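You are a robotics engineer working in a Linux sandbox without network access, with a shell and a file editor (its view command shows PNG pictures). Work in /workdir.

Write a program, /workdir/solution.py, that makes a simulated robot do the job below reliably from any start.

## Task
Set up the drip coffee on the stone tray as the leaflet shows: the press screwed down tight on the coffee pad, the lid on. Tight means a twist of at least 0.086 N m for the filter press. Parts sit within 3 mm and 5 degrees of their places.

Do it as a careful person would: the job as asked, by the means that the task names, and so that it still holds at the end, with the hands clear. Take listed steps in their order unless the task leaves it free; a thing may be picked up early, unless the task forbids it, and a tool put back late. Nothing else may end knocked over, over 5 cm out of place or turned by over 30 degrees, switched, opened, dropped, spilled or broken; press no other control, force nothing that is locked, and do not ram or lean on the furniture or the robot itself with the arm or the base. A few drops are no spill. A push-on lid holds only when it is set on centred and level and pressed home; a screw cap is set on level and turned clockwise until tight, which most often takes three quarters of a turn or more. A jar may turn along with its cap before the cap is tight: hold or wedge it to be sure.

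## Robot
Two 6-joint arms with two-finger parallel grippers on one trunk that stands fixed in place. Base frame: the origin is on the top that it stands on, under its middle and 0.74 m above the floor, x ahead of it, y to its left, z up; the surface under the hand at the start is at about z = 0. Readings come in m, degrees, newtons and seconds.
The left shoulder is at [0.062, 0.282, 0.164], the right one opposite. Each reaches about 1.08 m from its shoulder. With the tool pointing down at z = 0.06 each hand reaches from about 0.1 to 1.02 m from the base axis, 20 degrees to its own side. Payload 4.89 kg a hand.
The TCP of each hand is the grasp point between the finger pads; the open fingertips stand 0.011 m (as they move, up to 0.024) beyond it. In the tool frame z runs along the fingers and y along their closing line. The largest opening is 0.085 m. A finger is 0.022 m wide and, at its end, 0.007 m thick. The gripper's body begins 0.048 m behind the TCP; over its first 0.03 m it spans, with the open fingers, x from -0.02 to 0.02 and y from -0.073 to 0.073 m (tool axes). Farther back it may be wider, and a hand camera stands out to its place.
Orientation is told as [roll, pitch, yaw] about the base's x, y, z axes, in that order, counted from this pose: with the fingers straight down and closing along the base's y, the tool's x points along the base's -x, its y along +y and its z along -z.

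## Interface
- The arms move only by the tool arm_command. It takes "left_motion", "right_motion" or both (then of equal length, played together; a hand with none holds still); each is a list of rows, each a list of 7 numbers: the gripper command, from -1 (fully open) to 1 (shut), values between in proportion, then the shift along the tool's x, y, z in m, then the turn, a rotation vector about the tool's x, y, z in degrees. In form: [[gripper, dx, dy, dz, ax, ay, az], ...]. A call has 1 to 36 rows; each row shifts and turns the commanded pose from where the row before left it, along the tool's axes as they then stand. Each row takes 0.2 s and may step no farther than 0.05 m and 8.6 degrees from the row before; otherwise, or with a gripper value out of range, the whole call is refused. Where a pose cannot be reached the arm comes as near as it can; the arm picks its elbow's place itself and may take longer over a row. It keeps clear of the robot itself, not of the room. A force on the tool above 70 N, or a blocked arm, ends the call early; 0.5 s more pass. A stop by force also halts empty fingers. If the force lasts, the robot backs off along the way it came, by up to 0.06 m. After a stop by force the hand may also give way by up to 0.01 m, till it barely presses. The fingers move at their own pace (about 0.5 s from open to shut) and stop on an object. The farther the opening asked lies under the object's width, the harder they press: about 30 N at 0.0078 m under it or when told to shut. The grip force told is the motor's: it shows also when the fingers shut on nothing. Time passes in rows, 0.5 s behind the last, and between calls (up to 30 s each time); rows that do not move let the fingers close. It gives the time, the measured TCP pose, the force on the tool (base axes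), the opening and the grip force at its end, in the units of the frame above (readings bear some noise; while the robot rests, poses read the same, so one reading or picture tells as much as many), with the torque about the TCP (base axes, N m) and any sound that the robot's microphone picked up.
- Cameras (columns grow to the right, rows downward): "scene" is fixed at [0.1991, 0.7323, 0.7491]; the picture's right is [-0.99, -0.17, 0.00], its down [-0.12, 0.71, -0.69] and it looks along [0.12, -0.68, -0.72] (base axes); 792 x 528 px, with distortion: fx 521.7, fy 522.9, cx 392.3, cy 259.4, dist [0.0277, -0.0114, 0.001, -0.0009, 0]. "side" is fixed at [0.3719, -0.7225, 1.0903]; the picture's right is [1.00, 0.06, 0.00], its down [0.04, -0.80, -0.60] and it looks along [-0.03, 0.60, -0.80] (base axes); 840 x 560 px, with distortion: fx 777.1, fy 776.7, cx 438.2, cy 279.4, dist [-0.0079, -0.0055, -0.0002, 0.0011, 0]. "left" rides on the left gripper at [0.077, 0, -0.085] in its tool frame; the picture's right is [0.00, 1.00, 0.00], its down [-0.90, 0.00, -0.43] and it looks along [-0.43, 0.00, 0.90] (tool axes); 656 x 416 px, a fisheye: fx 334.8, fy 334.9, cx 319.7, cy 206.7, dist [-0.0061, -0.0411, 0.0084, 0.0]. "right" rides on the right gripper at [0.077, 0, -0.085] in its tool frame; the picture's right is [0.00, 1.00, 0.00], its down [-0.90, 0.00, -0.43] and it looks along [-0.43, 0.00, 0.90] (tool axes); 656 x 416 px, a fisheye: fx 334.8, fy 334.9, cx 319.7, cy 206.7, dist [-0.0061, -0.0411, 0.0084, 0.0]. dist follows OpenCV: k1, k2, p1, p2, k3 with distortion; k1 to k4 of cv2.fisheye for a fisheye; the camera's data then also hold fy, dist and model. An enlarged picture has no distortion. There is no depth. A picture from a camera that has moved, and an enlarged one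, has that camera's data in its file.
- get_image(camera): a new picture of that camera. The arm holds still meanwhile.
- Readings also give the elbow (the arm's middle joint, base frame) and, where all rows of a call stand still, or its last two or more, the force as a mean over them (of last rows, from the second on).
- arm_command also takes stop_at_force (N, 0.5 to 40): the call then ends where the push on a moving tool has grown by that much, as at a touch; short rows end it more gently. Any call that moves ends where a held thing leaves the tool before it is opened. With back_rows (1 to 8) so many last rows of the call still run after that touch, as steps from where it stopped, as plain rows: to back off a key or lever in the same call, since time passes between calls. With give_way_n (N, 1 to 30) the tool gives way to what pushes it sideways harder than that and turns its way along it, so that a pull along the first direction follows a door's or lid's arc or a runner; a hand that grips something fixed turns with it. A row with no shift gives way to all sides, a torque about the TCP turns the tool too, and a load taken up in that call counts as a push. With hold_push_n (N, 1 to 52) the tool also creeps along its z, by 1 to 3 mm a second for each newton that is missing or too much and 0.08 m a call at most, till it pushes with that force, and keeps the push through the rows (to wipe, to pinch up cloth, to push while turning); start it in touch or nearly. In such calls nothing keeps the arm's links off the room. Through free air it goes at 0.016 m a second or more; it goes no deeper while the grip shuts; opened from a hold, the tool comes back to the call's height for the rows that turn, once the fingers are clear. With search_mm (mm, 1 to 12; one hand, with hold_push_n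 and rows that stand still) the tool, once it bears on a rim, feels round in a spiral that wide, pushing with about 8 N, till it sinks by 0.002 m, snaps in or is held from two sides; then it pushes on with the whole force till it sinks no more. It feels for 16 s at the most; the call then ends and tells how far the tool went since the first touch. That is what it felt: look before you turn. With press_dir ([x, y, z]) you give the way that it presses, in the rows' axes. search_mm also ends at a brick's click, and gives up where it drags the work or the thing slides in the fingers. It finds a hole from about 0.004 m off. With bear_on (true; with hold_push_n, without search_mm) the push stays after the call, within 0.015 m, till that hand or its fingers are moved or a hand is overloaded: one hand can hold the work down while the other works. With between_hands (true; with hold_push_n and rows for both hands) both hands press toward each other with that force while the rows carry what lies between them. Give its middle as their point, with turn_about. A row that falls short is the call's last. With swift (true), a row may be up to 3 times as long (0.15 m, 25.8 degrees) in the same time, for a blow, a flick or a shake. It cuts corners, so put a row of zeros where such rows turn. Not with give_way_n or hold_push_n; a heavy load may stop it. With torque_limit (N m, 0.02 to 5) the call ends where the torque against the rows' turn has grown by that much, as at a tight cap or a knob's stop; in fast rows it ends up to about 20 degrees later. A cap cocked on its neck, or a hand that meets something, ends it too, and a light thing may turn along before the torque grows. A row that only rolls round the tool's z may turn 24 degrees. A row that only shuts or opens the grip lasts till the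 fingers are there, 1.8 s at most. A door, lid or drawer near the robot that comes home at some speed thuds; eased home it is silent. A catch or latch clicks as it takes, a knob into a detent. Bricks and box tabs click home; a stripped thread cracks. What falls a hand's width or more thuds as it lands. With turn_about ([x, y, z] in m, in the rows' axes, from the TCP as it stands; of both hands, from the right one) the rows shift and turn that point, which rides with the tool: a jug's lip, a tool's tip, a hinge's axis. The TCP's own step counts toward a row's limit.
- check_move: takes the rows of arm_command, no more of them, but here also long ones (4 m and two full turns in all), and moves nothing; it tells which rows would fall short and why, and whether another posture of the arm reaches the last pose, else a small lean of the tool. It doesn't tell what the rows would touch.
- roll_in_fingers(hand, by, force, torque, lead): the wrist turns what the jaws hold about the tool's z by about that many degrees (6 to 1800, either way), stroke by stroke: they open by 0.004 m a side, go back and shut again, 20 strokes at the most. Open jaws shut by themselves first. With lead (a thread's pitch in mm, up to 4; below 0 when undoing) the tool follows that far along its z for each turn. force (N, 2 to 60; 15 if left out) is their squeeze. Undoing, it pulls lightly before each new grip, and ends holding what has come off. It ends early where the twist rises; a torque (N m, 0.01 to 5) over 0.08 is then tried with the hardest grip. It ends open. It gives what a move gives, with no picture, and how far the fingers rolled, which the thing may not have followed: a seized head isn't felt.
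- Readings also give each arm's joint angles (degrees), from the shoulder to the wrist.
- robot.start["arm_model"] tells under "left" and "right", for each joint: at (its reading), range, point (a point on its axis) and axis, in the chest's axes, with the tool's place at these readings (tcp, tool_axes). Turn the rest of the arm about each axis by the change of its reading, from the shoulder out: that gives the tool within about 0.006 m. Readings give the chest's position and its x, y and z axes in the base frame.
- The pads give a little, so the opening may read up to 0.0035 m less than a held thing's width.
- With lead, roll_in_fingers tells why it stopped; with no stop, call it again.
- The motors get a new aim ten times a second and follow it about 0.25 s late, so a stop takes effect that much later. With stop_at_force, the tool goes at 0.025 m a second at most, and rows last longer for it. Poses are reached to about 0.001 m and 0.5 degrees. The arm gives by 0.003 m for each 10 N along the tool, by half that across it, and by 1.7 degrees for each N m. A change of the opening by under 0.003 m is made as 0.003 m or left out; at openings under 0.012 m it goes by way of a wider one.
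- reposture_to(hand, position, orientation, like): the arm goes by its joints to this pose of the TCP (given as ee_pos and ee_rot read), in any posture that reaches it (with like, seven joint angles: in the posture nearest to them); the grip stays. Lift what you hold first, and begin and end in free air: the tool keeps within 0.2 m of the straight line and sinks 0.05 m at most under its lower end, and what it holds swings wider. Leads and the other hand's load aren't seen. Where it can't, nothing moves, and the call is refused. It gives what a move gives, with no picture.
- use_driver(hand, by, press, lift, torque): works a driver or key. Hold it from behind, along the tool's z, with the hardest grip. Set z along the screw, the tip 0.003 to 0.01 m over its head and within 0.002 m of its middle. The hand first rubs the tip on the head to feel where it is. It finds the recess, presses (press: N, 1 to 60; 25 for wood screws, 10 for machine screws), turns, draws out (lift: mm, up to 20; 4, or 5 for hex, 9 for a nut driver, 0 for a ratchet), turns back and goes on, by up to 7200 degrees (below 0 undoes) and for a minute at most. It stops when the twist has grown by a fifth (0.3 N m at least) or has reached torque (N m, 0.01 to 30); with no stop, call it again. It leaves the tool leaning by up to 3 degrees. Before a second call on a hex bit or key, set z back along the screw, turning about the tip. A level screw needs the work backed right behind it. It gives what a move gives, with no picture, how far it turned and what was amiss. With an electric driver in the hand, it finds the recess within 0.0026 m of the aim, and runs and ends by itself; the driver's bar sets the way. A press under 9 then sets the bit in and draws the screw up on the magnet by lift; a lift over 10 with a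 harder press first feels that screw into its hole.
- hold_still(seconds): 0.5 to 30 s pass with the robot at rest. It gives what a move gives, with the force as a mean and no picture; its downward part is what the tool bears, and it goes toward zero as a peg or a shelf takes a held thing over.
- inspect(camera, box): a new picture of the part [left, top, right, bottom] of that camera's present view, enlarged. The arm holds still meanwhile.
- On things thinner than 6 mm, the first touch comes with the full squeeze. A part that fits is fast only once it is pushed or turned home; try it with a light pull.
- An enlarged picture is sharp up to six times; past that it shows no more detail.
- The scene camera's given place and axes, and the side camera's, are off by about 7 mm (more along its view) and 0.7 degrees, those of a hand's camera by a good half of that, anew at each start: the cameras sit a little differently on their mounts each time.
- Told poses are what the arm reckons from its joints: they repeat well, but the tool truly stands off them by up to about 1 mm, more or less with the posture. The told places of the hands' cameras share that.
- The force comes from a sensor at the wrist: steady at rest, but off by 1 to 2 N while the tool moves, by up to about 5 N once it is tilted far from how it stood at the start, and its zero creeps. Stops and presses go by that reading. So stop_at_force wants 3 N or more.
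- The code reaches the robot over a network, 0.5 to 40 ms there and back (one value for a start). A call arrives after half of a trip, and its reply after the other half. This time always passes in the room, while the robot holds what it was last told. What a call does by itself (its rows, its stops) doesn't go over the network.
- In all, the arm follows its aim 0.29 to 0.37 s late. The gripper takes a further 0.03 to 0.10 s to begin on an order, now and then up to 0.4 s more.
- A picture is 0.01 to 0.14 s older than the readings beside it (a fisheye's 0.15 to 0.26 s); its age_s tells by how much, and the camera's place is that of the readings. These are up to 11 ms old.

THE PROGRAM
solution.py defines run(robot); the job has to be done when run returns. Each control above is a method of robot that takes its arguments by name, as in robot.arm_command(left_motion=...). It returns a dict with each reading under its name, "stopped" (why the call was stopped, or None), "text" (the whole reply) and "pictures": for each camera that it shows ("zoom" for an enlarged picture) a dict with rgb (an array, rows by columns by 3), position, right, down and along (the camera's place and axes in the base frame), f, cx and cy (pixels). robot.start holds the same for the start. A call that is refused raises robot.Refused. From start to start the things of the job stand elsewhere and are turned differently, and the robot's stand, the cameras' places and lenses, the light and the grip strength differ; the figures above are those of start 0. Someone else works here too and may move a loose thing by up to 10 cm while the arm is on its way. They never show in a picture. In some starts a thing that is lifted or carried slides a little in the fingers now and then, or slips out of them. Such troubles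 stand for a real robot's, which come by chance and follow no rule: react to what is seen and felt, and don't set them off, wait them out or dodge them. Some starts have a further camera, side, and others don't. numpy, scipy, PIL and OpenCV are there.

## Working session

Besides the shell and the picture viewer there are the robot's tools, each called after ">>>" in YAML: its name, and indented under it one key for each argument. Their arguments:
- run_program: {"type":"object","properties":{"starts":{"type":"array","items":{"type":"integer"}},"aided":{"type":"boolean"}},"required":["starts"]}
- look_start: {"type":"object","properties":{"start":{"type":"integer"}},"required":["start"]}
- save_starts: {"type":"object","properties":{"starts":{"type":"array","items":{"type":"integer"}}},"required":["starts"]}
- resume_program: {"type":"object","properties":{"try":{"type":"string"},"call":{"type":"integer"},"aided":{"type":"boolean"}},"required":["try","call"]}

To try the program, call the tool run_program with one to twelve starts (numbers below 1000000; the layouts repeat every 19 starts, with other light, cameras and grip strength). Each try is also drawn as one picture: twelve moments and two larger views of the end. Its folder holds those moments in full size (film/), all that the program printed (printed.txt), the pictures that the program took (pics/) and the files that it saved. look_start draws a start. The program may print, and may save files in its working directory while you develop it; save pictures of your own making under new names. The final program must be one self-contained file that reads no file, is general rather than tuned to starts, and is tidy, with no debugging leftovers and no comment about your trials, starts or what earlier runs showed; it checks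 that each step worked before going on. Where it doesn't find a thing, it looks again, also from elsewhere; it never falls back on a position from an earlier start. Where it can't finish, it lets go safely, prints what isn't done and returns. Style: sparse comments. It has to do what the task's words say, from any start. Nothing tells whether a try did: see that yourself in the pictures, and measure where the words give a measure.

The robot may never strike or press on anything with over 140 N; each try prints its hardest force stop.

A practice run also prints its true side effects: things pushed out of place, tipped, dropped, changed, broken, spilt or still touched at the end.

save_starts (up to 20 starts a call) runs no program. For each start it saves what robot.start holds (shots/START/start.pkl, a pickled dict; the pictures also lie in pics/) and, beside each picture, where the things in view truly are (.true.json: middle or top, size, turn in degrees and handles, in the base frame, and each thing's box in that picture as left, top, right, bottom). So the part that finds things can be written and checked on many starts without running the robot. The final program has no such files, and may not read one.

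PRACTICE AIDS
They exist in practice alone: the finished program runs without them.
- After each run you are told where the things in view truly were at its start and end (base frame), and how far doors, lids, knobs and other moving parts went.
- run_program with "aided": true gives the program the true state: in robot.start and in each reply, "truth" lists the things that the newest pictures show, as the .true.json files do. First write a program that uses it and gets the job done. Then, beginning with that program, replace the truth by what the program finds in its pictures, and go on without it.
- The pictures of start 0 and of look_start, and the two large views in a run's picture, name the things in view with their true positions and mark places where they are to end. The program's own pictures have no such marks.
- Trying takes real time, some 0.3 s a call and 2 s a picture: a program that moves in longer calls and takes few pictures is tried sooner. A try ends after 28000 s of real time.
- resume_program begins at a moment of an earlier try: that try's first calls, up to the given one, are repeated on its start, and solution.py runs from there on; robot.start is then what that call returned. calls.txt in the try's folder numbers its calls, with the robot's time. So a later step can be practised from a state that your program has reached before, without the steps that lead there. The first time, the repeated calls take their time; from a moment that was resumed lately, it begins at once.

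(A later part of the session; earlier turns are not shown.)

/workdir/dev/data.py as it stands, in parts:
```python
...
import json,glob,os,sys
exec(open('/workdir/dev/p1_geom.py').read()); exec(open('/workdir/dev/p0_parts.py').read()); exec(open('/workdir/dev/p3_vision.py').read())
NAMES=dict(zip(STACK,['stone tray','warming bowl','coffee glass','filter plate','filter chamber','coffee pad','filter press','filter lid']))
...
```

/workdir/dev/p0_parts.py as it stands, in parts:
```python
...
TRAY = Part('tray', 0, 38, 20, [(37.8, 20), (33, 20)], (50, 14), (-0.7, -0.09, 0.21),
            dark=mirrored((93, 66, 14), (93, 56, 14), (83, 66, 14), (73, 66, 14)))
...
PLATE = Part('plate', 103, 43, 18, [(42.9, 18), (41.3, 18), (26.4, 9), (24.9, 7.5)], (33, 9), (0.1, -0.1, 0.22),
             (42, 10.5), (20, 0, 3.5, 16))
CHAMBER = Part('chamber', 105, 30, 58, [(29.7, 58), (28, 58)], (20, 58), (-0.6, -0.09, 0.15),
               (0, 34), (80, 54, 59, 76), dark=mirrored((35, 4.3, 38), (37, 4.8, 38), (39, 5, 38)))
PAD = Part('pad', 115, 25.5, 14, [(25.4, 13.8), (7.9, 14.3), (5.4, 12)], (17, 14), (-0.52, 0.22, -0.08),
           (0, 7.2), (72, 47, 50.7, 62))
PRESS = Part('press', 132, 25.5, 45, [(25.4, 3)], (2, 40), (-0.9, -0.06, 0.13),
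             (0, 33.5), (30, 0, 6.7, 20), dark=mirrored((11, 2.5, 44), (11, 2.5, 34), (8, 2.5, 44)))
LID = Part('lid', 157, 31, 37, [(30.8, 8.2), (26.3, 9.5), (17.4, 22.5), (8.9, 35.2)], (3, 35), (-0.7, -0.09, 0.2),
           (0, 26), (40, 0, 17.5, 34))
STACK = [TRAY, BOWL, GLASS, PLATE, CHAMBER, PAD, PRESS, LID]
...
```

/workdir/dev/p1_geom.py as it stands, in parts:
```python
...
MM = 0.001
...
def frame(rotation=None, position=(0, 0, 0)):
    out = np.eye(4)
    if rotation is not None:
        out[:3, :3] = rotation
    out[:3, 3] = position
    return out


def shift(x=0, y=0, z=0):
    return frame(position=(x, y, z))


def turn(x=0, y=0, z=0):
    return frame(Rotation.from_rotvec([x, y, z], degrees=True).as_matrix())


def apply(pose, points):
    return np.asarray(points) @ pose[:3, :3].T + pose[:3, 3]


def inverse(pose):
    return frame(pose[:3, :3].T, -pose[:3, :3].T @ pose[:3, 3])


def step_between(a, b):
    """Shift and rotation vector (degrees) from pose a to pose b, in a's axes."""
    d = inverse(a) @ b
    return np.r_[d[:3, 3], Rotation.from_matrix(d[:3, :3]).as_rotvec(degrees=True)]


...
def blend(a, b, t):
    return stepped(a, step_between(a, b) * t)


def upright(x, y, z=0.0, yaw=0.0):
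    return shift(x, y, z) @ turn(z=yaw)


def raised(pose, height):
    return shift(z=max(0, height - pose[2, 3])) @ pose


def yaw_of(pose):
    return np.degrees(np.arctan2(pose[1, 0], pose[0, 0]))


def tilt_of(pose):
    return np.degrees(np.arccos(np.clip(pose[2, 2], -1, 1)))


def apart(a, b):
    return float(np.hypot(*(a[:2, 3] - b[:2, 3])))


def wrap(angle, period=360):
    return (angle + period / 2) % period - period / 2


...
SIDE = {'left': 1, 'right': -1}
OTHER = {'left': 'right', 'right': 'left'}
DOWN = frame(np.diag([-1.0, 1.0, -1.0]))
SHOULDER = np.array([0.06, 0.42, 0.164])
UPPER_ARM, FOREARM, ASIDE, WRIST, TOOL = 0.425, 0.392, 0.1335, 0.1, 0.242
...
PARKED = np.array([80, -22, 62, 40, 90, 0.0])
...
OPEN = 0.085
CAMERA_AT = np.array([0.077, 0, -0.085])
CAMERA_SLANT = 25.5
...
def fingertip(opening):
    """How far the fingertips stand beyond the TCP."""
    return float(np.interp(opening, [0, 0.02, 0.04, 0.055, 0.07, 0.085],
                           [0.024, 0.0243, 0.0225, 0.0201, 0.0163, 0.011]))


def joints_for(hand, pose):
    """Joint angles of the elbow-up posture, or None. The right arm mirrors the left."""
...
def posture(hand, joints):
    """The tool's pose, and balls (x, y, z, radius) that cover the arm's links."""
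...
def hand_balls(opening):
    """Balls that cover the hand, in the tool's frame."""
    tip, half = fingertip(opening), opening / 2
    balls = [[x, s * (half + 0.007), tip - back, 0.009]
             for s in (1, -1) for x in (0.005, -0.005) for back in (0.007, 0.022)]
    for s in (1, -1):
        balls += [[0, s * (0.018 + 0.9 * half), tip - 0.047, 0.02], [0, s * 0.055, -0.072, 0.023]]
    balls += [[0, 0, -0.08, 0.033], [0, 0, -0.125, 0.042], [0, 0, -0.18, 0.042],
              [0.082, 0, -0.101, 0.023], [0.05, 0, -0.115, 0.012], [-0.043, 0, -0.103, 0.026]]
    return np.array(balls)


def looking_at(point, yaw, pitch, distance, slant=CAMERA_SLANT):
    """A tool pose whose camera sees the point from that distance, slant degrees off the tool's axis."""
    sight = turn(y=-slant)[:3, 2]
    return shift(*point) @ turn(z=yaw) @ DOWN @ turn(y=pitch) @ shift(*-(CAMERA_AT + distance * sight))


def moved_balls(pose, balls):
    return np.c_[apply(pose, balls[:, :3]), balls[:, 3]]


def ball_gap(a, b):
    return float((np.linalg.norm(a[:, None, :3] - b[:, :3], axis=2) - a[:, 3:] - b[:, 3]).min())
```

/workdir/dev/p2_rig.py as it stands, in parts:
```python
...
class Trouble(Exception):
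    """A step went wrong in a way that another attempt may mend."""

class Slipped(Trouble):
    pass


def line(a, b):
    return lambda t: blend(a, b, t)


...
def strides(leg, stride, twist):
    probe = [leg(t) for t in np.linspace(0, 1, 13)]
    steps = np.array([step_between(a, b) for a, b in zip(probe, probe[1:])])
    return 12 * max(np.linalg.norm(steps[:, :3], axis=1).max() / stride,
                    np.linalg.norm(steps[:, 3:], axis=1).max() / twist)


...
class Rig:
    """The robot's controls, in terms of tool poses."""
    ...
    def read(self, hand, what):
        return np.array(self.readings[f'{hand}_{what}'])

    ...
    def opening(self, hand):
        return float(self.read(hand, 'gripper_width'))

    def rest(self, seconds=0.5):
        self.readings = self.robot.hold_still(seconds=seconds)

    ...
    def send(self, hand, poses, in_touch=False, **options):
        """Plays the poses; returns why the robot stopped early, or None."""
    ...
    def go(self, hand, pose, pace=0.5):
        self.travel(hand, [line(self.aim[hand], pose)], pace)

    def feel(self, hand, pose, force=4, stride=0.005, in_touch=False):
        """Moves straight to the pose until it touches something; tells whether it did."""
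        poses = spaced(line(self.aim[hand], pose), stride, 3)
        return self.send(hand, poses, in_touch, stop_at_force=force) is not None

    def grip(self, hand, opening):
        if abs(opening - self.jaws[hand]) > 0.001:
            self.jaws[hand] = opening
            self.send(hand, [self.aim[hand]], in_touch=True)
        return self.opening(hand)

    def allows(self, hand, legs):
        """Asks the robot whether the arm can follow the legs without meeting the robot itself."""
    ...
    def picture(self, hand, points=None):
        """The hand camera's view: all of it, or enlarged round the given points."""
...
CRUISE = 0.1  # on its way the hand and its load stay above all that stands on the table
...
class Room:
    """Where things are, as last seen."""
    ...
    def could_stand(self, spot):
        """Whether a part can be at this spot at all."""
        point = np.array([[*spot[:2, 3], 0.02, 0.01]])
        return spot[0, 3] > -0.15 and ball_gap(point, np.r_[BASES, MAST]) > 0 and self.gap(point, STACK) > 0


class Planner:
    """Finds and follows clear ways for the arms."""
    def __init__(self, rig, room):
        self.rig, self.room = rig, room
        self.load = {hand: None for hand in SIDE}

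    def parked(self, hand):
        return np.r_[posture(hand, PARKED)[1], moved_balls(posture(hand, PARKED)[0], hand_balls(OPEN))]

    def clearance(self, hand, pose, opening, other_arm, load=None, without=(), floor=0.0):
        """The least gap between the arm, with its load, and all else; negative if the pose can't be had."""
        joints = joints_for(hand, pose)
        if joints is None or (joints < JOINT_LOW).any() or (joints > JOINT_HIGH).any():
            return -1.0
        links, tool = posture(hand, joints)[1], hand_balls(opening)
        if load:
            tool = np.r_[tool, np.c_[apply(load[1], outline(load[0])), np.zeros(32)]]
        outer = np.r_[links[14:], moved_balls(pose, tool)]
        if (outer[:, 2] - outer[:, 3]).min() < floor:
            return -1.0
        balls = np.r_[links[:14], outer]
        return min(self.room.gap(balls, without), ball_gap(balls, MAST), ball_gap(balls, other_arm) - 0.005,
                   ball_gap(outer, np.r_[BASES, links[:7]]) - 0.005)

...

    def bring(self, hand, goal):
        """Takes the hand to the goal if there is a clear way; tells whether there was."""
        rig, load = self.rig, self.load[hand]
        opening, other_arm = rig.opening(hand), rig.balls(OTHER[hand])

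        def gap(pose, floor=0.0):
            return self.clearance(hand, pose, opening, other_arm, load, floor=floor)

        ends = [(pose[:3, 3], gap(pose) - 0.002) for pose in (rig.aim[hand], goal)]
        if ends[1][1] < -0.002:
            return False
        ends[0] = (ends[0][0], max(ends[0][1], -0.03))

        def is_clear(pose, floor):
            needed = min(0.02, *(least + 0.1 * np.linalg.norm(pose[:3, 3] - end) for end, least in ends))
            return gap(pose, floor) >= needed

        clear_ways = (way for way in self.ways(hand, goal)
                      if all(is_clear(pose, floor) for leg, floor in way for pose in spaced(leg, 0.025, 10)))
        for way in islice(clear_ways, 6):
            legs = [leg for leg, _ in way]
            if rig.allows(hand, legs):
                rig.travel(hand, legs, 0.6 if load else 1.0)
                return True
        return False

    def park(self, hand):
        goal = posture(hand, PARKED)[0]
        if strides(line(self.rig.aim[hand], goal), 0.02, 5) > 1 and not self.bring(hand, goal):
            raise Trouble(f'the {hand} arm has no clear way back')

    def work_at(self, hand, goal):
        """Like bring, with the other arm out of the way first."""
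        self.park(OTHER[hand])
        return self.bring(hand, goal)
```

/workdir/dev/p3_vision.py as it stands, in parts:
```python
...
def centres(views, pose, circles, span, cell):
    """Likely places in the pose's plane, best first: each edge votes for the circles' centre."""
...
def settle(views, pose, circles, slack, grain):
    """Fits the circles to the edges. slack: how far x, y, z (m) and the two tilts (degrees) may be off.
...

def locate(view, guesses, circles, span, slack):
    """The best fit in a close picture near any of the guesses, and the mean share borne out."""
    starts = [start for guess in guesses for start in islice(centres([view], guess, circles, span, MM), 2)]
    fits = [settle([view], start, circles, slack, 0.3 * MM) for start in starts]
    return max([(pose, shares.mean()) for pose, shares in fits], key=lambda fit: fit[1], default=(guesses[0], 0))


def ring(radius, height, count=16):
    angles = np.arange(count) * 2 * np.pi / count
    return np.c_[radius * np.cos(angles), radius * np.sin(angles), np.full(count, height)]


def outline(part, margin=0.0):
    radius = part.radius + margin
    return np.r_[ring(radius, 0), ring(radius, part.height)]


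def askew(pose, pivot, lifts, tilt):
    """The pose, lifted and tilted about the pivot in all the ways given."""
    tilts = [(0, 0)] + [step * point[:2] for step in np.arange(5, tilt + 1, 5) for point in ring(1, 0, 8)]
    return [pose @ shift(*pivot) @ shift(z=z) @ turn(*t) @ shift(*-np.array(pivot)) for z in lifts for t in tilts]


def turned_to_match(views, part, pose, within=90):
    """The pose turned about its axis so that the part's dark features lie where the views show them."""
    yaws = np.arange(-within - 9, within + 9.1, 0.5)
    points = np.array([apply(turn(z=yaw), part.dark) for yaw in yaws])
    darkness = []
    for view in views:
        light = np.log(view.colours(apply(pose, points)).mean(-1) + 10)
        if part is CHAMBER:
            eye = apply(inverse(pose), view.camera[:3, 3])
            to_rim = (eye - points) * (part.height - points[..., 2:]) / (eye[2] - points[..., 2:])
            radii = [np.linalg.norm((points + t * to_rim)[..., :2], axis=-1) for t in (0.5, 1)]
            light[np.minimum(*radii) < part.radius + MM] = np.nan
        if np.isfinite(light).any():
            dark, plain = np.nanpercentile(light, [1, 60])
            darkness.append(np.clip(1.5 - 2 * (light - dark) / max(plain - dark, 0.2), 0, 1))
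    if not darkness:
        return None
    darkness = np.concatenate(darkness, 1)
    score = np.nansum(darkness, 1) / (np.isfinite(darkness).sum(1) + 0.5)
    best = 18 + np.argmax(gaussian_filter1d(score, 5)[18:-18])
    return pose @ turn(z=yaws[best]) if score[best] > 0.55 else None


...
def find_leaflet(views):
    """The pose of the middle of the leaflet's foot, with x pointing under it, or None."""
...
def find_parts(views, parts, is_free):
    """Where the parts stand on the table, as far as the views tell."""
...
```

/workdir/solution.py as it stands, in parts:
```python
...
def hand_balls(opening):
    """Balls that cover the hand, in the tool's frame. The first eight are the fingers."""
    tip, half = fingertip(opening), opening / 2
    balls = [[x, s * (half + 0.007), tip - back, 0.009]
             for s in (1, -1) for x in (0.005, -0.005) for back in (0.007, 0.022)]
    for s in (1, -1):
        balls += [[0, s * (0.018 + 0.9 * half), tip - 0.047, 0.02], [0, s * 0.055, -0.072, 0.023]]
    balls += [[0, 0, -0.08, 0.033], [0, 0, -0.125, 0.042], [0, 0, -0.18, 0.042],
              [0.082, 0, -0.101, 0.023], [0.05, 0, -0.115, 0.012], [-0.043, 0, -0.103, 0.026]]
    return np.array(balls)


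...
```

```bash
cd /workdir && python3 - <<'E'
s=open('dev/p2_rig.py').read()
s=s.replace('''    def bring(self, hand, goal):
        """Takes the hand to the goal if there is a clear way; tells whether there was."""''','''    def bring(self, hand, goal, *onward):
        """Takes the hand to the goal if there is a clear way and it can go on from there; tells whether."""''')
s=s.replace('''            if rig.allows(hand, legs):
''','''            if rig.allows(hand, legs + [line(a, b) for a, b in zip((goal, *onward), onward)]):
''').replace("islice(clear_ways, 6)","islice(clear_ways, 3)")
s=s.replace('''    def work_at(self, hand, goal):''','''    def work_at(self, hand, *poses):''').replace("        return self.bring(hand, goal)\n","        return self.bring(hand, *poses)\n")
s=s.replace('''    def parked(self, hand):
        return np.r_[posture(hand, PARKED)[1], moved_balls(posture(hand, PARKED)[0], hand_balls(OPEN))]

''','').replace('''    def clearance(self, hand, pose, opening, other_arm, load=None, without=(), floor=0.0):''','''    def clearance(self, hand, pose, opening, load=None, without=(), floor=0.0, other_arm=None):''')
s=s.replace('''        balls = np.r_[links[:14], outer]
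''','''        if other_arm is None:
            other_arm = self.parked[OTHER[hand]]
        balls = np.r_[links[:14], outer]
''').replace('''        self.load = {hand: None for hand in SIDE}
''','''        self.load = {hand: None for hand in SIDE}
        self.parked = {hand: arm_balls(hand, posture(hand, PARKED)[0], OPEN) for hand in SIDE}
''').replace("self.clearance(hand, pose, opening, other_arm, load, floor=floor)","self.clearance(hand, pose, opening, load, (), floor, other_arm)")
s=s.replace('''    def work_at(''','''    def effort(self, hand, pose):
        """A cost for going to this pose, which also counts a stretched arm and a change of hands."""
        joints, now = joints_for(hand, pose), joints_for(hand, self.rig.aim[hand])
        change = 0 if now is None else np.linalg.norm(joints - now)
        return change / 100 + max(0, 45 - joints[2]) / 10 + max(0, abs(joints[5]) - 140) / 20

    def work_at(''')
open('dev/p2_rig.py','w').write(s)
s=open('dev/p1_geom.py').read()
s=s.replace('''def ball_gap(''','''def arm_balls(hand, pose, opening):
    return np.r_[moved_balls(pose, hand_balls(opening)), posture(hand, joints_for(hand, pose))[1]]


def ball_gap(''').replace("in the tool's frame.\"\"\"\n    tip","in the tool's frame. The first eight are the fingers.\"\"\"\n    tip")
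open('dev/p1_geom.py','w').write(s)

s=open('dev/p3_vision.py').read()
old=s[s.index("def locate("):s.index("def ring(")]
new='''def locate(view, part, guess, span, lifts=(0,), tilts=(0,)):
    """The part's pose in a close picture, and the share of its circles that the edges bear out.

    It may stand span to the side of the guess, and be lifted or tilted by about the amounts given."""
    top = shift(z=part.circles[0, 1])
    best = guess, 0
    for lift, tilt in product(lifts, tilts):
        for x, y, _ in ring(tilt, 0, 6 if tilt else 1):
            level = guess @ shift(z=lift) @ top @ turn(x, y) @ inverse(top)
            for start in islice(centres([view], level, part.circles, span, MM), 1 if tilt else 2):
                pose, shares = settle([view], start, part.circles, [0.005, 0.005, 0.002, 2, 2], 0.3 * MM)
                mark = shares.mean() - tilt / 200
                best = (pose, mark) if mark > best[1] else best
    return best


def levelled(part, pose):
    """Takes a tilt of a few degrees for noise."""
    if tilt_of(pose) > 3:
        return pose
    height = part.circles[0, 1]
    return upright(*(apply(pose, [0, 0, height]) - [0, 0, height]), yaw_of(pose))


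'''
s=s.replace(old,new)
s=s[:s.index("def askew(")]+s[s.index("def turned_to_match("):]
open('dev/p3_vision.py','w').write(s)
E
cat > dev/p4_job.py <<'E'


# ---------------------------------------------------------------- the job

VANTAGES = [(0.3, 0.32, -90), (0.38, 0.36, 0), (0.38, 0.06, 0), (0.3, 0.06, -90)]
RING_VIEWS = [(-110, 0, 0.215), (-60, 28, 0.25), (-30, 0, 0.3), (40, 0, 0.215), (60, 28, 0.25), (110, 0, 0.215),
              (0, 25, 0.3), (150, 0, 0.25), (0, -15, 0.3), (-150, 0, 0.25), (75, 0, 0.3), (-75, 0, 0.3)]
SEEN = 0.3  # least share of a part's edges for it to count as seen
TIGHT = 0.2  # N m
PITCH = MM


def base_of(part):
    """The part that this one is centred on."""
    return STACK[min(STACK.index(part) - 1, STACK.index(CHAMBER))]


def grasp_on(part, side=1, lean=0):
    """The tool's pose in the part's frame, before any turn about the part's axis."""
    reach, height = part.pinch
    tips = shift(0, side * reach, height) @ DOWN @ turn(x=side * part.roll) @ turn(y=lean)
    return tips @ shift(z=-fingertip(part.jaws[2]))


def yaws_for(part):
    return (0, 180) if len(part.dark) else range(0, 360, 15)


def straight_on(hand, point):
    """The tool's yaw above this point with the last joint in the middle of its range."""
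    x, y = (point[:2] - SHOULDER[:2] * [1, SIDE[hand]])
    return np.degrees(np.arctan2(y, x) + SIDE[hand] * np.arcsin(min(1, ASIDE / np.hypot(x, y))))


class Job:
    def __init__(self, robot):
        self.rig, self.room = Rig(robot), Room()
        self.planner = Planner(self.rig, self.room)
        self.places = self.room.places
        self.stacked = [TRAY]
        self.hand = 'left'

    # -------- looking

    def overlook(self, hand, vantages, height=0.45):
        views = []
        for x, y, yaw in vantages:
            if self.planner.work_at(hand, looking_at((x, y, 0), yaw, CAMERA_SLANT, height)):
                self.hand = hand
                views.append(self.rig.picture(hand))
        return views

    def survey(self, attempt):
        """Views of the whole table, from a little elsewhere with each attempt."""
        dx, dy, turned = [(0, 0, 0), (-0.09, 0.07, 25), (0.04, -0.08, -30)][attempt % 3]
        views = []
        for hand in (self.hand, OTHER[self.hand]):
            side = SIDE[hand]
            views += self.overlook(hand, [(x + dx, 0.05 + side * (y + dy), side * (yaw + turned))
                                          for x, y, yaw in VANTAGES])
        return views

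    def spot_parts(self, views, parts):
        """Notes where the views show those parts; returns the ones found."""
        def is_free(spot):
            return self.room.could_stand(spot) and all(
                apart(spot, at) > other.radius + 0.015 for other, at in self.places.items() if other not in parts)

        found = find_parts(views, parts, is_free) if views else {}
        for part, pose in found.items():
            turned = turned_to_match(views, part, pose) if len(part.dark) else None
            self.places[part] = pose if turned is None else turned
        return found

    def get_bearings(self):
        for hand in SIDE:
            self.rig.go(hand, raised(self.rig.aim[hand], 0.38), 1)
        views = []
        for attempt in range(3):
            views += self.survey(attempt)
            self.room.leaflet = find_leaflet(views) if views else None
            if self.room.leaflet is not None and TRAY in self.spot_parts(views, STACK):
                break
        else:
            raise Trouble('the tray or the leaflet was not found')
        first = self.hand
        self.calibrate(first)
        ring_at = self.places[TRAY]
        self.calibrate(OTHER[first])
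        if apart(ring_at, self.places[TRAY]) < 0.003:
            self.rig.offset[self.hand] = shift(*(ring_at - self.places[TRAY])[:3, 3])
            self.rig.aim[self.hand] = self.rig.pose(self.hand)
            self.places[TRAY] = ring_at
        self.spot_parts(views, STACK[1:])

    def calibrate(self, hand):
        """Finds how the hand's camera really sits by looking at the tray's ring from all round."""
        for _ in range(4):
            tray, sightings = self.places[TRAY], []
            centre = apply(tray, [0, 0, TRAY.height])
            for yaw, pitch, distance in RING_VIEWS:
                pose = looking_at(centre, straight_on(hand, centre) + yaw, pitch, distance, 22)
                if len(sightings) < 6 and self.planner.work_at(hand, pose):
                    self.hand = hand
                    view = self.rig.picture(hand, apply(tray, outline(TRAY, 0.02)))
                    seen, share = locate(view, TRAY, tray, 0.025, np.arange(-0.018, 0.019, 0.003))
                    if share < 0.7:
                        self.search(TRAY)
                        break
                    sightings.append((view, seen))
            if len(sightings) >= 4:
                mount, centre, miss = mount_from(sightings)
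                if miss < 1.5 * MM:
                    self.rig.mount[hand][:] = mount
                    self.places[TRAY] = upright(*centre, 0, yaw_of(tray))
                    return
        raise Trouble(f'the {hand} camera could not be checked against the tray')

    def search(self, part):
        """Looks for a part that is not where it was: first round that place, then all over the table."""
        loose = [other for other in STACK if other not in self.stacked or other is part]
        if part in self.places:
            x, y = self.places[part][:2, 3]
            ahead = straight_on(self.hand, self.places[part][:3, 3])
            near = [(x + 0.05, y, ahead), (x - 0.04, y + 0.06, ahead + 70), (x - 0.04, y - 0.06, ahead - 70)]
            views = self.overlook(self.hand, near, 0.4)
            nearby = [other for other in loose if apart(self.places.get(other, shift(x, y)), shift(x, y)) < 0.2]
            if part in self.spot_parts(views, nearby):
                return
        for attempt in range(1, 4):
            if part in self.spot_parts(self.survey(attempt), loose):
                return
        raise Lost(f'the {part.name} was not found')

    def look(self, hand, part, guess, span=0.012):
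        """The part's pose from a close picture, or None if it isn't seen near the guess."""
        view = self.rig.picture(hand, apply(guess, outline(part, span + 0.003)))
        pose, share = locate(view, part, guess, span)
        if share < 0.85:
            pose, share = max((pose, share), locate(view, part, guess, span, (0, -0.005, 0.005), (0, 7, 14)),
                              key=lambda fit: fit[1])
        if share < SEEN:
            return None
        turned = turned_to_match([view], part, pose) if part in (CHAMBER, PRESS) else None
        return pose if turned is None else turned

    def look_down(self, hand, part, slant=25):
        """Goes above a part of the stack and measures it anew."""
        top = apply(self.places[part], [0, 0, part.height])
        top[2] = max(top[2], self.stack_top())
        yaw = yaw_of(self.rig.aim[hand] @ DOWN) if self.rig.aim[hand][2, 3] < 0.45 else straight_on(hand, top)
        for turned in (0, 45, -45, 90, -90, 135, -135):
            if self.planner.bring(hand, looking_at(top, yaw + turned, 0, 0.17, slant)):
                pose = self.look(hand, part, self.places[part])
                if pose is not None:
                    self.places[part] = levelled(part, pose)
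                    return self.places[part]
        return None

    def stack_top(self):
        return max(part.seat + part.height for part in self.stacked)

    def check_tray(self):
        """Measures from above how the tray is turned."""
        x, y = self.places[TRAY][:2, 3]
        for hand, turned in product((self.hand, OTHER[self.hand]), (0, 60, -60)):
            views = self.overlook(hand, [(x, y, straight_on(hand, np.array([x, y])) + turned)], 0.5)
            pose = turned_to_match(views, TRAY, self.places[TRAY])
            if pose is not None:
                self.places[TRAY] = pose
                return
        raise Trouble("the tray's edges were not seen")

    # -------- picking and placing

    def target(self, part):
        """Where the part belongs: on the one below it, drawn a little toward the tray's axis."""
        base, tray = self.places[base_of(part)], self.places[TRAY]
        nudge = (tray - base)[:2, 3] / 2 if base_of(part) is not CHAMBER else np.zeros(2)
        nudge *= min(1, 0.6 * MM / (np.linalg.norm(nudge) + 1e-9))
        return upright(*(base[:2, 3] + nudge), base[2, 3] + part.seat - base_of(part).seat, yaw_of(tray))

    def over(self, part, target, held):
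        """The tool's poses for setting a part down: aside for a look, above the target, and down."""
        down = target @ inverse(held)
        above = shift(z=max(self.stack_top() - target[2, 3], 0) + 0.012) @ down
        aside = shift(*(0.7 * (target[:3, 3] - apply(down, CAMERA_AT))[:2]), 0.008) @ above
        if part is PAD:
            tips = apply(down, [[x, 0, fingertip(part.jaws[2])] for x in (0.011, -0.011)])
            down = shift(z=max(0, self.stack_top() + 1.5 * MM - tips[:, 2].min())) @ down
        return raised(aside, above[2, 3]), raised(above, down[2, 3] + 0.015), down

    def placings(self, hand, part, held, target):
        """The turns about the target's axis with which the hand can set the part down, best first."""
        options = []
        for yaw in yaws_for(part) if part is CHAMBER else range(0, 360, 20):
            aside, above, down = self.over(part, target @ turn(z=yaw), held)
            gap = min(self.planner.clearance(hand, down, part.jaws[3], without=[part, *self.stacked[1:]]),
                      *(self.planner.clearance(hand, pose, part.jaws[2], (part, held), [part, *self.stacked])
                        for pose in (aside, above)))
            if gap > 0:
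                options.append((self.planner.effort(hand, down) - 300 * min(gap, 0.02), yaw))
        return [yaw for _, yaw in sorted(options)]

    def grasps(self, part):
        """The ways to take the part, best first, as hand, pose above it and pose on it."""
        options, place = [], self.places[part]
        for leans in ((0,), (12, -12), (25, -25)):
            for hand, side, lean in product(SIDE, (1, -1) if part.pinch[0] else (1,), leans):
                grasp = grasp_on(part, side, lean)
                cost = abs(lean) / 4 + (hand != self.hand)
                cost += 0 if self.placings(hand, part, inverse(grasp), self.target(part)) else 30
                for yaw in yaws_for(part):
                    on = place @ turn(z=yaw) @ grasp
                    above = raised(shift(z=part.height - part.pinch[1] + 0.04) @ on, CRUISE + 0.03)
                    without = [part, *self.stacked[1:]] if apart(place, self.places[TRAY]) < 0.015 else [part]
                    gap = min(self.planner.clearance(hand, pose, part.jaws[0], without=without)
                              for pose in (on, blend(on, above, 0.4), above))
                    if gap > 0:
                        options.append((cost + self.planner.effort(hand, above) - 400 * min(gap, 0.015),
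                                        hand, above, on))
            options.sort(key=lambda option: option[0])
            if len(options) > 3 and options[3][0] < 0:
                break
        return [option[1:] for option in options]

    def approach(self, part):
        """Brings a hand above the part and makes sure that the part is there."""
        looked_from = None
        for _ in range(6):
            if part not in self.places:
                self.search(part)
            for hand, above, on in self.grasps(part)[:40]:
                if self.planner.work_at(hand, above, on):
                    break
            else:
                raise Trouble(f'no hand can get at the {part.name}')
            self.hand = hand
            self.rig.grip(hand, part.jaws[0])
            if looked_from is not None and strides(line(looked_from, above), 0.015, 20) < 1:
                return hand, above, on
            pose = self.look(hand, part, self.places[part], 0.016)
            if pose is None:
                self.search(part)
            else:
                self.places[part] = levelled(part, pose)
            looked_from = None if pose is None else above
        raise Trouble(f'the {part.name} was not seen from close by')

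    def pick_up(self, part):
        rig = self.rig
        hand, above, on = self.approach(part)
        grasp = inverse(self.places[part]) @ on
        if rig.feel(hand, on) and rig.pose(hand)[2, 3] > on[2, 3] + 1.5 * MM:
            raise Trouble(f'the fingers met something on their way to the {part.name}')
        pose = self.look(hand, part, self.places[part], 0.006)
        if pose is None or apart(levelled(part, pose), self.places[part]) > 0.005:
            raise Trouble(f'the {part.name} is not between the fingers')
        self.places[part] = shift(*(levelled(part, pose) - self.places[part])[:2, 3]) @ self.places[part]
        rig.go(hand, self.places[part] @ grasp, 0.1)
        if abs(rig.grip(hand, part.jaws[1]) - part.jaws[2]) > min(0.004, 0.8 * part.jaws[2]):
            raise Trouble(f'the fingers did not close on the {part.name}')
        self.planner.load[hand] = part, inverse(rig.pose(hand)) @ self.places[part]
        lift = max(CRUISE, self.places[part][2, 3] + 0.05) - self.places[part][2, 3] + 0.005
        if rig.feel(hand, shift(z=0.02) @ rig.aim[hand], 10):
            raise Trouble(f'the {part.name} did not come free')
        rig.go(hand, shift(z=lift - 0.02) @ rig.aim[hand], 0.3)
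        self.check_load(hand)
        del self.places[part]
        return hand

    def check_load(self, hand):
        """Measures how the part sits in the fingers."""
        part, held = self.planner.load[hand]
        pose = self.look(hand, part, self.rig.pose(hand) @ held, 0.01)
        if pose is None:
            raise Slipped(f'the {part.name} is no longer seen in the {hand} hand')
        self.planner.load[hand] = part, inverse(self.rig.pose(hand)) @ pose
        return self.planner.load[hand][1]

    def set_down(self, hand, target=None):
        """Puts the load on the stack, or else on the given target."""
        rig, planner = self.rig, self.planner
        part, held = planner.load[hand]
        on_stack = target is None
        target = self.target(part) if on_stack else target
        for yaw in self.placings(hand, part, held, target):
            if planner.work_at(hand, *self.over(part, target @ turn(z=yaw), held)):
                break
        else:
            return False
        if on_stack:
            base = base_of(part)
            pose = self.look(hand, base, self.places[base])
            if pose is None:
                raise Trouble(f'the {base.name} is not where it was')
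            self.places[base] = levelled(base, pose)
            target = self.target(part)
        target = target @ turn(z=yaw)
        for _ in range(4):
            above = self.over(part, target, held)[1]
            rig.go(hand, above, 0.3)
            held = self.check_load(hand)
            _, better, down = self.over(part, target, held)
            if strides(line(above, better), 0.003, 3) > 1:
                continue
            rig.go(hand, better, 0.1)
            rig.feel(hand, shift(z=0.003) @ down) or rig.feel(hand, shift(z=-MM) @ down, 3, MM, True)
            if rig.pose(hand)[2, 3] < down[2, 3] + 2.5 * MM:
                break
        else:
            raise Trouble(f'the {part.name} does not go down into its place')
        self.places[part], planner.load[hand] = target, None
        rig.grip(hand, part.jaws[3])
        rig.go(hand, shift(z=part.height - part.pinch[1] + 0.03) @ rig.aim[hand], 0.25)
        return True

    def put_aside(self, hand):
        """Sets the load on a free spot of the table that both hands can reach."""
        spots = product(np.arange(0.22, 0.5, 0.03), np.arange(-0.3, 0.31, 0.03))
        room = {spot: self.room.gap(np.array([[*spot, 0.01, 0]])) for spot in spots}
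        for spot in sorted(room, key=lambda spot: abs(spot[1]) / 10 - min(room[spot], 0.11))[:8]:
            if self.set_down(hand, upright(*spot)):
                return
        raise Trouble('there is no free spot on the table')

    def fault(self, part):
        """How far the part is from its place, as a share of what the task allows."""
        pose, target = self.places[part], self.target(part)
        faults = [apart(pose, target) / 0.003, abs(pose[2, 3] - target[2, 3]) / 0.003, tilt_of(pose) / 5]
        if part is CHAMBER:
            faults.append(abs(wrap(yaw_of(pose) - yaw_of(target), 180)) / 5)
        return max(faults)

    def recover(self):
        """Empties the hands without dropping anything, and lifts them."""
        for hand in SIDE:
            if self.planner.load[hand] is None and self.rig.aim[hand][2, 2] < -0.5:
                self.rig.grip(hand, min(OPEN, self.rig.opening(hand) + 0.012))
            self.rig.feel(hand, raised(self.rig.aim[hand], 0.25), 15)
            if self.planner.load[hand]:
                self.put_aside(hand)

    def add(self, part):
        for attempt in range(7):
            try:
                if part is CHAMBER:
                    self.check_tray()
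                hand = self.pick_up(part)
                if not self.set_down(hand):
                    self.put_aside(hand)
                    continue
                self.stacked.append(part)
                pose = self.look_down(hand, part, 5 if part in (PAD, PRESS) else 25)
                if pose is not None and self.fault(part) < (0.9 if part in (PAD, PRESS, LID) or attempt > 2 else 0.6):
                    return
                self.stacked.remove(part)
            except Slipped as trouble:
                print(trouble)
                for hand, load in self.planner.load.items():
                    if load:
                        self.places[part] = upright(*(self.rig.pose(hand) @ load[1])[:2, 3])
                        self.planner.load[hand] = None
                self.recover()
            except Lost:
                raise
            except Trouble as trouble:
                print(trouble)
                self.recover()
        raise Trouble(f'the {part.name} could not be put in its place')

    # -------- screwing

    def holds(self):
        """Ways to hold the chamber from the side, best first, with the turning hand's lowest yaw."""
        options, yaws = [], np.arange(-180, 180, 15)
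        inside = [PLATE, CHAMBER, PAD, PRESS]
        for holder in SIDE:
            turner = OTHER[holder]
            tools = [upright(*self.places[PRESS][:3, 3], yaw) @ grasp_on(PRESS) for yaw in yaws]
            alone = [self.planner.clearance(turner, tool, 0.034, without=inside) for tool in tools]
            sweep = [arm_balls(turner, tool, 0.034)[8:] if gap > 0 else None for tool, gap in zip(tools, alone)]
            for end, aside, dip, camera in product((0, 180), range(-27, 28, 9), (0, 8, 16), (1, -1)):
                hold = (self.places[CHAMBER] @ shift(z=0.04) @ turn(z=end + aside) @ DOWN
                        @ turn(y=camera * (90 - dip)) @ shift(z=-0.007))
                gap = min(self.planner.clearance(holder, hold @ shift(z=-back), OPEN, without=inside)
                          for back in (0, 0.07))
                if gap > 0:
                    balls = arm_balls(holder, hold, 0.06)
                    gaps = [-1 if arm is None else min(free, ball_gap(balls, arm)) for arm, free in zip(sweep, alone)]
                    windows = [np.roll(gaps, -i)[:13].min() for i in range(len(yaws))]
                    gap = min(gap, max(windows))
                    if gap > 0:
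                        options.append((abs(aside) / 20 - 400 * min(gap, 0.02), holder, hold, yaws[np.argmax(windows)]))
        return [option[1:] for option in sorted(options, key=lambda option: option[0])]

    def screw_press(self):
        """One hand holds the chamber, which would otherwise turn along, and the other turns the press."""
        rig = self.rig
        for holder, hold, low in self.holds():
            if self.planner.work_at(holder, hold @ shift(z=-0.07), hold):
                break
        else:
            raise Trouble('no hand can hold the chamber')
        turner = self.hand = OTHER[holder]
        rig.grip(holder, OPEN)
        try:
            if rig.feel(holder, hold):
                raise Trouble('the fingers met something on their way to the chamber')
            if abs(rig.grip(holder, 0.05) - CHAMBER.jaws[2]) > 0.004:
                raise Trouble('the fingers did not close on the chamber')
            if self.look_down(turner, PRESS, 5) is None:
                raise Trouble('the press was not seen in the chamber')
            self.turn_press(turner, low)
        finally:
            rig.grip(holder, OPEN)
            rig.go(holder, rig.aim[holder] @ shift(z=-0.07), 0.25)
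        self.planner.park(turner)
        self.planner.park(holder)

    def turn_press(self, hand, low):
        rig, press = self.rig, self.places[PRESS]
        turned, twist, yaw = 0, 0, low + (yaw_of(press) - low) % 180

        def at(yaw, sunk):
            return upright(*press[:2, 3], press[2, 3] - sunk, yaw) @ grasp_on(PRESS)

        if not self.planner.bring(hand, at(yaw, -0.045), at(yaw, 0)):
            raise Trouble('no hand can get at the press')
        try:
            rig.grip(hand, 0.034)
            rig.feel(hand, at(yaw, 0))
            while twist < TIGHT:
                if turned > 7 * 360:
                    raise Trouble('the press turns without getting tight')
                rig.rest(1)
                zero = rig.read(hand, 'torque')[2]
                if abs(rig.grip(hand, 0) - PRESS.jaws[2]) > 0.003:
                    raise Trouble("the fingers did not close on the press's wing")
                twist = 0
                while twist < TIGHT and yaw > low + 1:
                    stroke = min(yaw - low, 3 if twist > 0.05 else 180)
                    steps = np.linspace(0, stroke, 2 + int(stroke / 5.01))[1:]
                    poses = [at(yaw - step, MM + PITCH * min(3, (turned + step) / 360)) for step in steps]
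                    rig.send(hand, poses, True, torque_limit=0.1)
                    done = (yaw - yaw_of(rig.aim[hand] @ DOWN) + 45) % 360 - 45
                    yaw, turned = yaw - done, turned + max(done, 3)
                    rig.rest(1)
                    twist = rig.read(hand, 'torque')[2] - zero
                rig.grip(hand, 0.034)
                if twist < TIGHT:
                    sunk = PITCH * min(3, turned / 360)
                    rig.send(hand, [at(yaw + step, sunk) for step in np.linspace(0, 180, 27)[1:]])
                    yaw += 180
        finally:
            rig.grip(hand, 0.034)
            rig.go(hand, shift(z=0.06) @ rig.aim[hand], 0.25)


def run(robot):
    job = Job(robot)
    try:
        job.get_bearings()
        for part in STACK[1:]:
            job.add(part)
            if part is PRESS:
                job.screw_press()
        print('the drip coffee is set up')
    except Trouble as trouble:
        print(f'{trouble}; not done:', ', '.join(part.name for part in STACK if part not in job.stacked))
    for hand in SIDE:
        job.planner.park(hand)
E
python3 - <<'E'
s=open('/workdir/dev/p2_rig.py').read()
s=s.replace('''class Slipped(Trouble):
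    pass
''','''class Slipped(Trouble):
    pass


class Lost(Trouble):
    pass
''')
open('/workdir/dev/p2_rig.py','w').write(s)
E
cat > dev/debug.py <<'E'


# ================= dev only =================
import pickle as _pk, time as _time, traceback as _tb, warnings as _w
np.set_printoptions(precision=4,suppress=True,linewidth=200)
_NAMES=dict(zip(STACK,['stone tray','warming bowl','coffee glass','filter plate','filter chamber','coffee pad','filter press','filter lid']))
_S=dict(truth={},t=0,n=0,log=None,rec=[],pic=0)
def _log(*a):
    print(f"[{_S['n']:3d} {_S['t']:6.1f}]",*a,file=_S['log'],flush=True)
def _p(P): return 'None' if P is None else '(%.1f %.1f %.1f y%.1f t%.1f)'%(*(P[:3,3]*1000),yaw_of(P),tilt_of(P))
def _true(part):
    t=_S['truth'].get(_NAMES[part])
    return '' if not t else 'true(%.0f %.0f %.0f y%.0f t%s)'%(t['centre'][0]*1000,t['centre'][1]*1000,t['foot_top_z'][0]*1000,t['yaw'],t.get('tilt'))
class _Robot:
    def __init__(s,r): s._r=r; s.start=r.start; s.Refused=r.Refused
    def __getattr__(s,n):
        f=getattr(s._r,n)
        def g(**k):
            _S['n']+=1; o=f(**k); _S['t']=o.get('time_s',_S['t'])
            for t in o.get('truth') or []: _S['truth'][t['name']]=t
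            if n in('get_image','inspect'): _S['pic']=_S['n']
            if o.get('stopped'): _log('   STOP',o['stopped'][:110],[o[h+'_wrist_force'] for h in SIDE if h+'_motion' in k])
            if n=='check_move' and 'fall short' in o['text']: _log('   check:',o['text'][:200].replace('\n',' '))
            for w in('click','crack','thud','snap'):
                if w in o.get('text',''): _log('   SOUND',[l for l in o['text'].split('\n') if w in l])
            if n=='hold_still' and k['seconds']>=1: _log('   rest',[(o[h+'_torque'][2],o[h+'_wrist_force'],o[h+'_ee_pos'][2],o[h+'_ee_rot'][2]) for h in SIDE])
            return o
        return g
def _dump(v): return dict(pic=v.pic,tool=v.tool,mount=v.mount.copy(),seat=v.seat,lens={k:x for k,x in v.lens.items() if k!='rgb'})
_pic=Rig.picture
def _picture(s,h,pts=None):
    v=_pic(s,h,pts); v.pic=_S['pic']; _S['view']=v; return v
Rig.picture=_picture
_look=Job.look
def _lookd(s,hand,part,guess,*a,**k):
    _S['shares']=[]; t0=_time.process_time(); r=_look(s,hand,part,guess,*a,**k); import sys
    who=sys._getframe(1).f_code.co_name
    _S['rec'].append(dict(kind=who,part=part.name,view=_dump(_S['view']),guess=guess,pose=r,truth=dict(_S['truth']),opening=s.rig.opening(hand)))
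    _log(f"look {who} #{_S['pic']}",hand[0],part.name,_p(r),_S['shares'],_true(part),'guess',_p(guess),'cpu%.1f'%(_time.process_time()-t0)); return r
Job.look=_lookd
_loc=locate
def locate(*a,**k):
    r=_loc(*a,**k); _S.setdefault('shares',[]).append(round(float(r[1]),2)); return r
_mf=mount_from
def mount_from(s):
    r=_mf(s); _log('mount',step_between(np.eye(4),r[0]),r[1],'miss %.2f'%(r[2]*1000),len(s),_true(TRAY)); return r
_sp=Job.spot_parts
def _spot(s,views,parts):
    r=_sp(s,views,parts); _S['rec'].append(dict(kind='survey',views=[_dump(v) for v in views],parts=[p.name for p in parts],truth=dict(_S['truth']),leaflet=s.room.leaflet))
    _log('spot',len(views),'views; leaflet',_p(s.room.leaflet))
    for p in parts: _log('    ',p.name,_p(s.places[p]) if p in r else None,_true(p))
    return r
Job.spot_parts=_spot
def _trace(cls,name,fmt=lambda s,a,r:''):
    f=getattr(cls,name)
    def g(s,*a,**k):
        t0=_time.process_time()
        try: r=f(s,*a,**k)
        except Trouble as e: _log(name,'TROUBLE',e); raise
        m=fmt(s,a,r)
        if m is not None: _log(name,m,'cpu%.1f'%(_time.process_time()-t0))
        return r
    setattr(cls,name,g)
_trace(Job,'fault',lambda s,a,r:f'{a[0].name} {r:.2f} target {_p(s.target(a[0]))}')
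_trace(Job,'grasps',lambda s,a,r:f'{a[0].name} {len(r)} '+(f'{r[0][0]} {_p(r[0][2]@DOWN)}' if r else ''))
_trace(Job,'holds',lambda s,a,r:f'{len(r)} '+(f'{r[0][0]} z={r[0][1][:3,2]} x={r[0][1][:3,0]} low {r[0][2]}' if r else ''))
_trace(Job,'check_tray',lambda s,a,r:_p(s.places[TRAY])+_true(TRAY))
for _n in('search','recover','put_aside','pick_up','set_down','screw_press'): _trace(Job,_n)
_trace(Planner,'bring',lambda s,a,r:None if r else f'no way {a[0]} {_p(a[1]@DOWN)}')
_trace(Rig,'grip',lambda s,a,r:f'{a[0][0]} {a[1]:.4f} -> {r:.4f} F{s.read(a[0],"grip_force")} f{s.read(a[0],"wrist_force")}' if a[1]<r-0.002 else None)
_run=run
def run(robot):
    _S['log']=open('log.txt','w')
    for t in robot.start.get('truth') or []: _S['truth'][t['name']]=t
    try: _run(_Robot(robot))
    except Exception: _log(_tb.format_exc()); print(_tb.format_exc()[-900:])
    _log('end cpu',_time.process_time()); _pk.dump(_S['rec'],open('rec.pkl','wb'))
E
cat > dev/build.sh <<'E'
#!/bin/sh
# build.sh [dev]
cd /workdir/dev
python3 - "$@" <<'P'
import sys
parts=[open(f).read().strip('\n') for f in ('p1_geom.py','p0_parts.py','p3_vision.py','p2_rig.py','p4_job.py')]
s='\n\n\n'.join(parts)+'\n'
for extra in sys.argv[1:]: s+=open(extra+'.py').read()
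open('../solution.py','w').write(s); compile(s,'s','exec'); print(len(s.split('\n')),'lines')
P
E
chmod +x dev/build.sh; dev/build.sh debug
```

```text
1315 lines
```

>>> run_program:
  starts: [19]
  aided: true

```text
start 19: the program ran to its end; ended at 213 s after 152 calls; force stops 0; side effects: ph bowl is still touched; picture: runs/014_start19/film.png
truly, at the start (base frame, m): stone tray middle [0.213, 0.08, 0.01], turned 52.0 degrees; warming bowl middle [0.424, 0.288, 0.025], turned 91.0 degrees; coffee glass middle [0.403, 0.163, 0.043], turned 165.0 degrees; filter plate middle [0.258, 0.375, 0.009], turned -59.0 degrees; filter chamber middle [0.391, -0.226, 0.029], turned 102.0 degrees; coffee pad middle [0.216, 0.248, 0.007], turned 104.0 degrees; filter lid middle [0.445, -0.023, 0.019], turned 79.0 degrees; filter press middle [0.294, -0.122, 0.023], turned -50.0 degrees; leaflet middle [0.634, 0.166, 0.133], turned -94.0 degrees
truly, at the end (base frame, m): stone tray middle [0.213, 0.08, 0.01], turned 52.0 degrees; warming bowl middle [-0.083, 0.198, 0.569], turned -106.0 degrees; coffee glass middle [0.403, 0.163, 0.043], turned 165.0 degrees; filter plate middle [0.258, 0.375, 0.009], turned -59.0 degrees; filter chamber middle [0.391, -0.226, 0.029], turned 102.0 degrees; coffee pad middle [0.216, 0.248, 0.007], turned 104.0 degrees; filter lid middle [0.445, -0.023, 0.019], turned 79.0 degrees; filter press middle [0.294, -0.122, 0.023], turned -50.0 degrees
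the bowl does not go down into its place
the bowl does not go down into its place; not done: bowl, glass, plate, chamber, pad, press, lid
```

```bash
cd /workdir; wc -l dev/p*.py; cut -c1-220 runs/014_start19/log.txt
```

```text
   46 dev/p0_parts.py
  180 dev/p1_geom.py
  268 dev/p2_rig.py
  271 dev/p3_vision.py
  472 dev/p4_job.py
 1237 total
[ 38   47.4] spot 8 views; leaflet (534.7 173.3 0.0 y-3.1 t0.0)
[ 38   47.4]      tray (212.0 82.0 0.0 y0.0 t0.0) true(213 80 0 y52 t0)
[ 38   47.4]      bowl (420.0 290.0 0.0 y0.0 t0.0) true(424 288 0 y91 t0)
[ 38   47.4]      glass (400.0 162.0 0.0 y0.0 t0.0) true(403 163 0 y165 t0)
[ 38   47.4]      plate (256.0 374.0 0.0 y0.0 t0.0) true(258 375 0 y-59 t0)
[ 38   47.4]      chamber (390.0 -224.0 0.0 y0.0 t0.0) true(391 -226 0 y102 t0)
[ 38   47.4]      pad (216.0 248.0 0.0 y0.0 t0.0) true(216 248 0 y104 t0)
[ 38   47.4]      press (292.0 -120.0 0.0 y0.0 t0.0) true(294 -122 0 y-50 t0)
[ 38   47.4]      lid (444.0 -22.0 0.0 y0.0 t0.0) true(445 -23 0 y79 t0)
[ 62   80.4] mount [-0.0033 -0.0009 -0.      0.221   0.8039  0.1088] [0.212  0.0818] miss 1.18 6 true(213 80 0 y52 t0)
[ 88  111.6] mount [ 0.0036  0.0013 -0.0088 -0.0702 -0.2745 -0.0205] [0.2125 0.0812] miss 0.31 6 true(213 80 0 y52 t0)
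[ 88  111.6] spot 8 views; leaflet (534.7 173.3 0.0 y-3.1 t0.0)
[ 88  111.6]      bowl (422.0 288.0 0.0 y0.0 t0.0) true(424 288 0 y91 t0)
[ 88  111.6]      glass (402.0 162.0 0.0 y0.0 t0.0) true(403 163 0 y165 t0)
[ 88  111.6]      plate (256.0 376.0 0.0 y0.0 t0.0) true(258 375 0 y-59 t0)
[ 88  111.6]      chamber (390.0 -226.0 0.0 y0.0 t0.0) true(391 -226 0 y102 t0)
[ 88  111.6]      pad (216.0 248.0 0.0 y0.0 t0.0) true(216 248 0 y104 t0)
[ 88  111.6]      press (290.0 -122.0 0.0 y0.0 t0.0) true(294 -122 0 y-50 t0)
[ 88  111.6]      lid (442.0 -24.0 0.0 y0.0 t0.0) true(445 -23 0 y79 t0)
[ 88  111.6] grasps bowl 85 left (378.2 262.7 57.8 y120.0 t9.0) cpu0.4
[ 93  122.4] look approach #93 l bowl (422.9 288.5 0.9 y0.0 t0.4) [0.76, 0.76] true(424 288 0 y91 t0) guess (422.0 288.0 0.0 y0.0 t0.0) cpu0.7
[ 93  122.4] grasps bowl 85 left (379.5 263.2 58.6 y120.0 t9.0) cpu0.4
[ 98  128.9] look pick_up #98 l bowl (423.3 288.1 0.4 y0.0 t0.4) [0.69, 0.69] true(424 288 0 y91 t0) guess (423.3 288.5 0.9 y0.0 t0.0) cpu0.8
[100  131.5] grip l 0.0000 -> 0.0035 F37.4 f[ 0.   0.4 -0.4] cpu0.0
[104  136.7] look check_load #104 l bowl (423.6 289.5 104.7 y0.0 t1.1) [0.47, 0.47] true(424 288 104 y91 t1) guess (423.3 287.6 105.2 y0.0 t0.1) cpu0.9
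[104  136.7] pick_up  cpu3.3
[110  144.7] look set_down #110 l tray (211.9 81.5 -0.5 y0.0 t0.2) [0.95] true(213 80 0 y52 t0) guess (212.0 81.8 0.0 y0.0 t0.0) cpu0.1
[113  148.0] look check_load #113 l bowl (205.7 79.2 31.7 y-59.8 t0.8) [0.45, 0.45] true(212 79 26 y35 t2) guess (212.3 80.7 32.0 y-59.8 t0.2) cpu0.8
[116  150.9] look check_load #116 l bowl (211.9 81.5 32.0 y-59.8 t0.2) [0.49, 0.49] true(218 82 27 y35 t2) guess (212.1 81.8 32.1 y-59.8 t0.1) cpu0.9
[118  153.9]    STOP stopped in row 4 (left hand): the force on the tool changed by as much as was asked; the commanded pose now li [[-0.3, 0.1, -2.0]]
[121  156.1] look check_load #121 l bowl (212.2 81.0 32.6 y-59.8 t0.6) [0.53, 0.53] true(218 82 27 y35 t2) guess (212.1 81.5 32.5 y-59.8 t0.1) cpu0.9
[123  159.2]    STOP stopped in row 4 (left hand): the force on the tool changed by as much as was asked; the commanded pose now li [[-0.2, -0.6, -1.3]]
[126  161.4] look check_load #126 l bowl (212.7 81.5 32.3 y-59.8 t0.5) [0.5, 0.5] true(218 82 27 y35 t1) guess (212.1 81.2 31.8 y-59.8 t0.2) cpu0.8
[128  164.5]    STOP stopped in row 4 (left hand): the force on the tool changed by as much as was asked; the commanded pose now li [[-0.3, 0.0, -2.1]]
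[128  164.5] set_down TROUBLE the bowl does not go down into its place
[135  181.5] look check_load #135 l bowl (216.6 -233.3 32.4 y-100.3 t7.1) [0.32, 0.37] true(226 -243 21 y-6 t2) guess (220.6 -239.5 31.6 y-100.2 t0.4) cpu0.8
[138  184.5] look check_load #138 l bowl (219.2 -238.6 31.8 y-100.1 t0.2) [0.42, 0.42] true(229 -248 18 y-6 t6) guess (220.6 -239.7 32.2 y-100.1 t0.2) cpu0.8
[140  188.1]    STOP stopped in row 6 (left hand): the force on the tool changed by as much as was asked; the commanded pose now li [[-0.2, -0.5, -1.9]]
[143  190.5] look check_load #143 l bowl (224.7 -242.6 31.4 y-100.0 t0.4) [0.44, 0.44] true(229 -249 18 y-6 t6) guess (219.4 -239.6 32.4 y-100.0 t0.1) cpu0.7
[146  193.3] look check_load #146 l bowl (220.1 -240.0 32.1 y-100.0 t1.0) [0.41, 0.41] true(225 -246 19 y-6 t6) guess (220.4 -239.7 32.5 y-100.0 t0.4) cpu0.8
[148  196.7]    STOP stopped in row 6 (left hand): the force on the tool changed by as much as was asked; the commanded pose now li [[-0.1, -0.3, -1.8]]
[148  196.7] set_down TROUBLE the bowl does not go down into its place
[148  196.7] put_aside TROUBLE the bowl does not go down into its place
[148  196.7] recover TROUBLE the bowl does not go down into its place
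[152  212.5] end cpu 29.966485485
```

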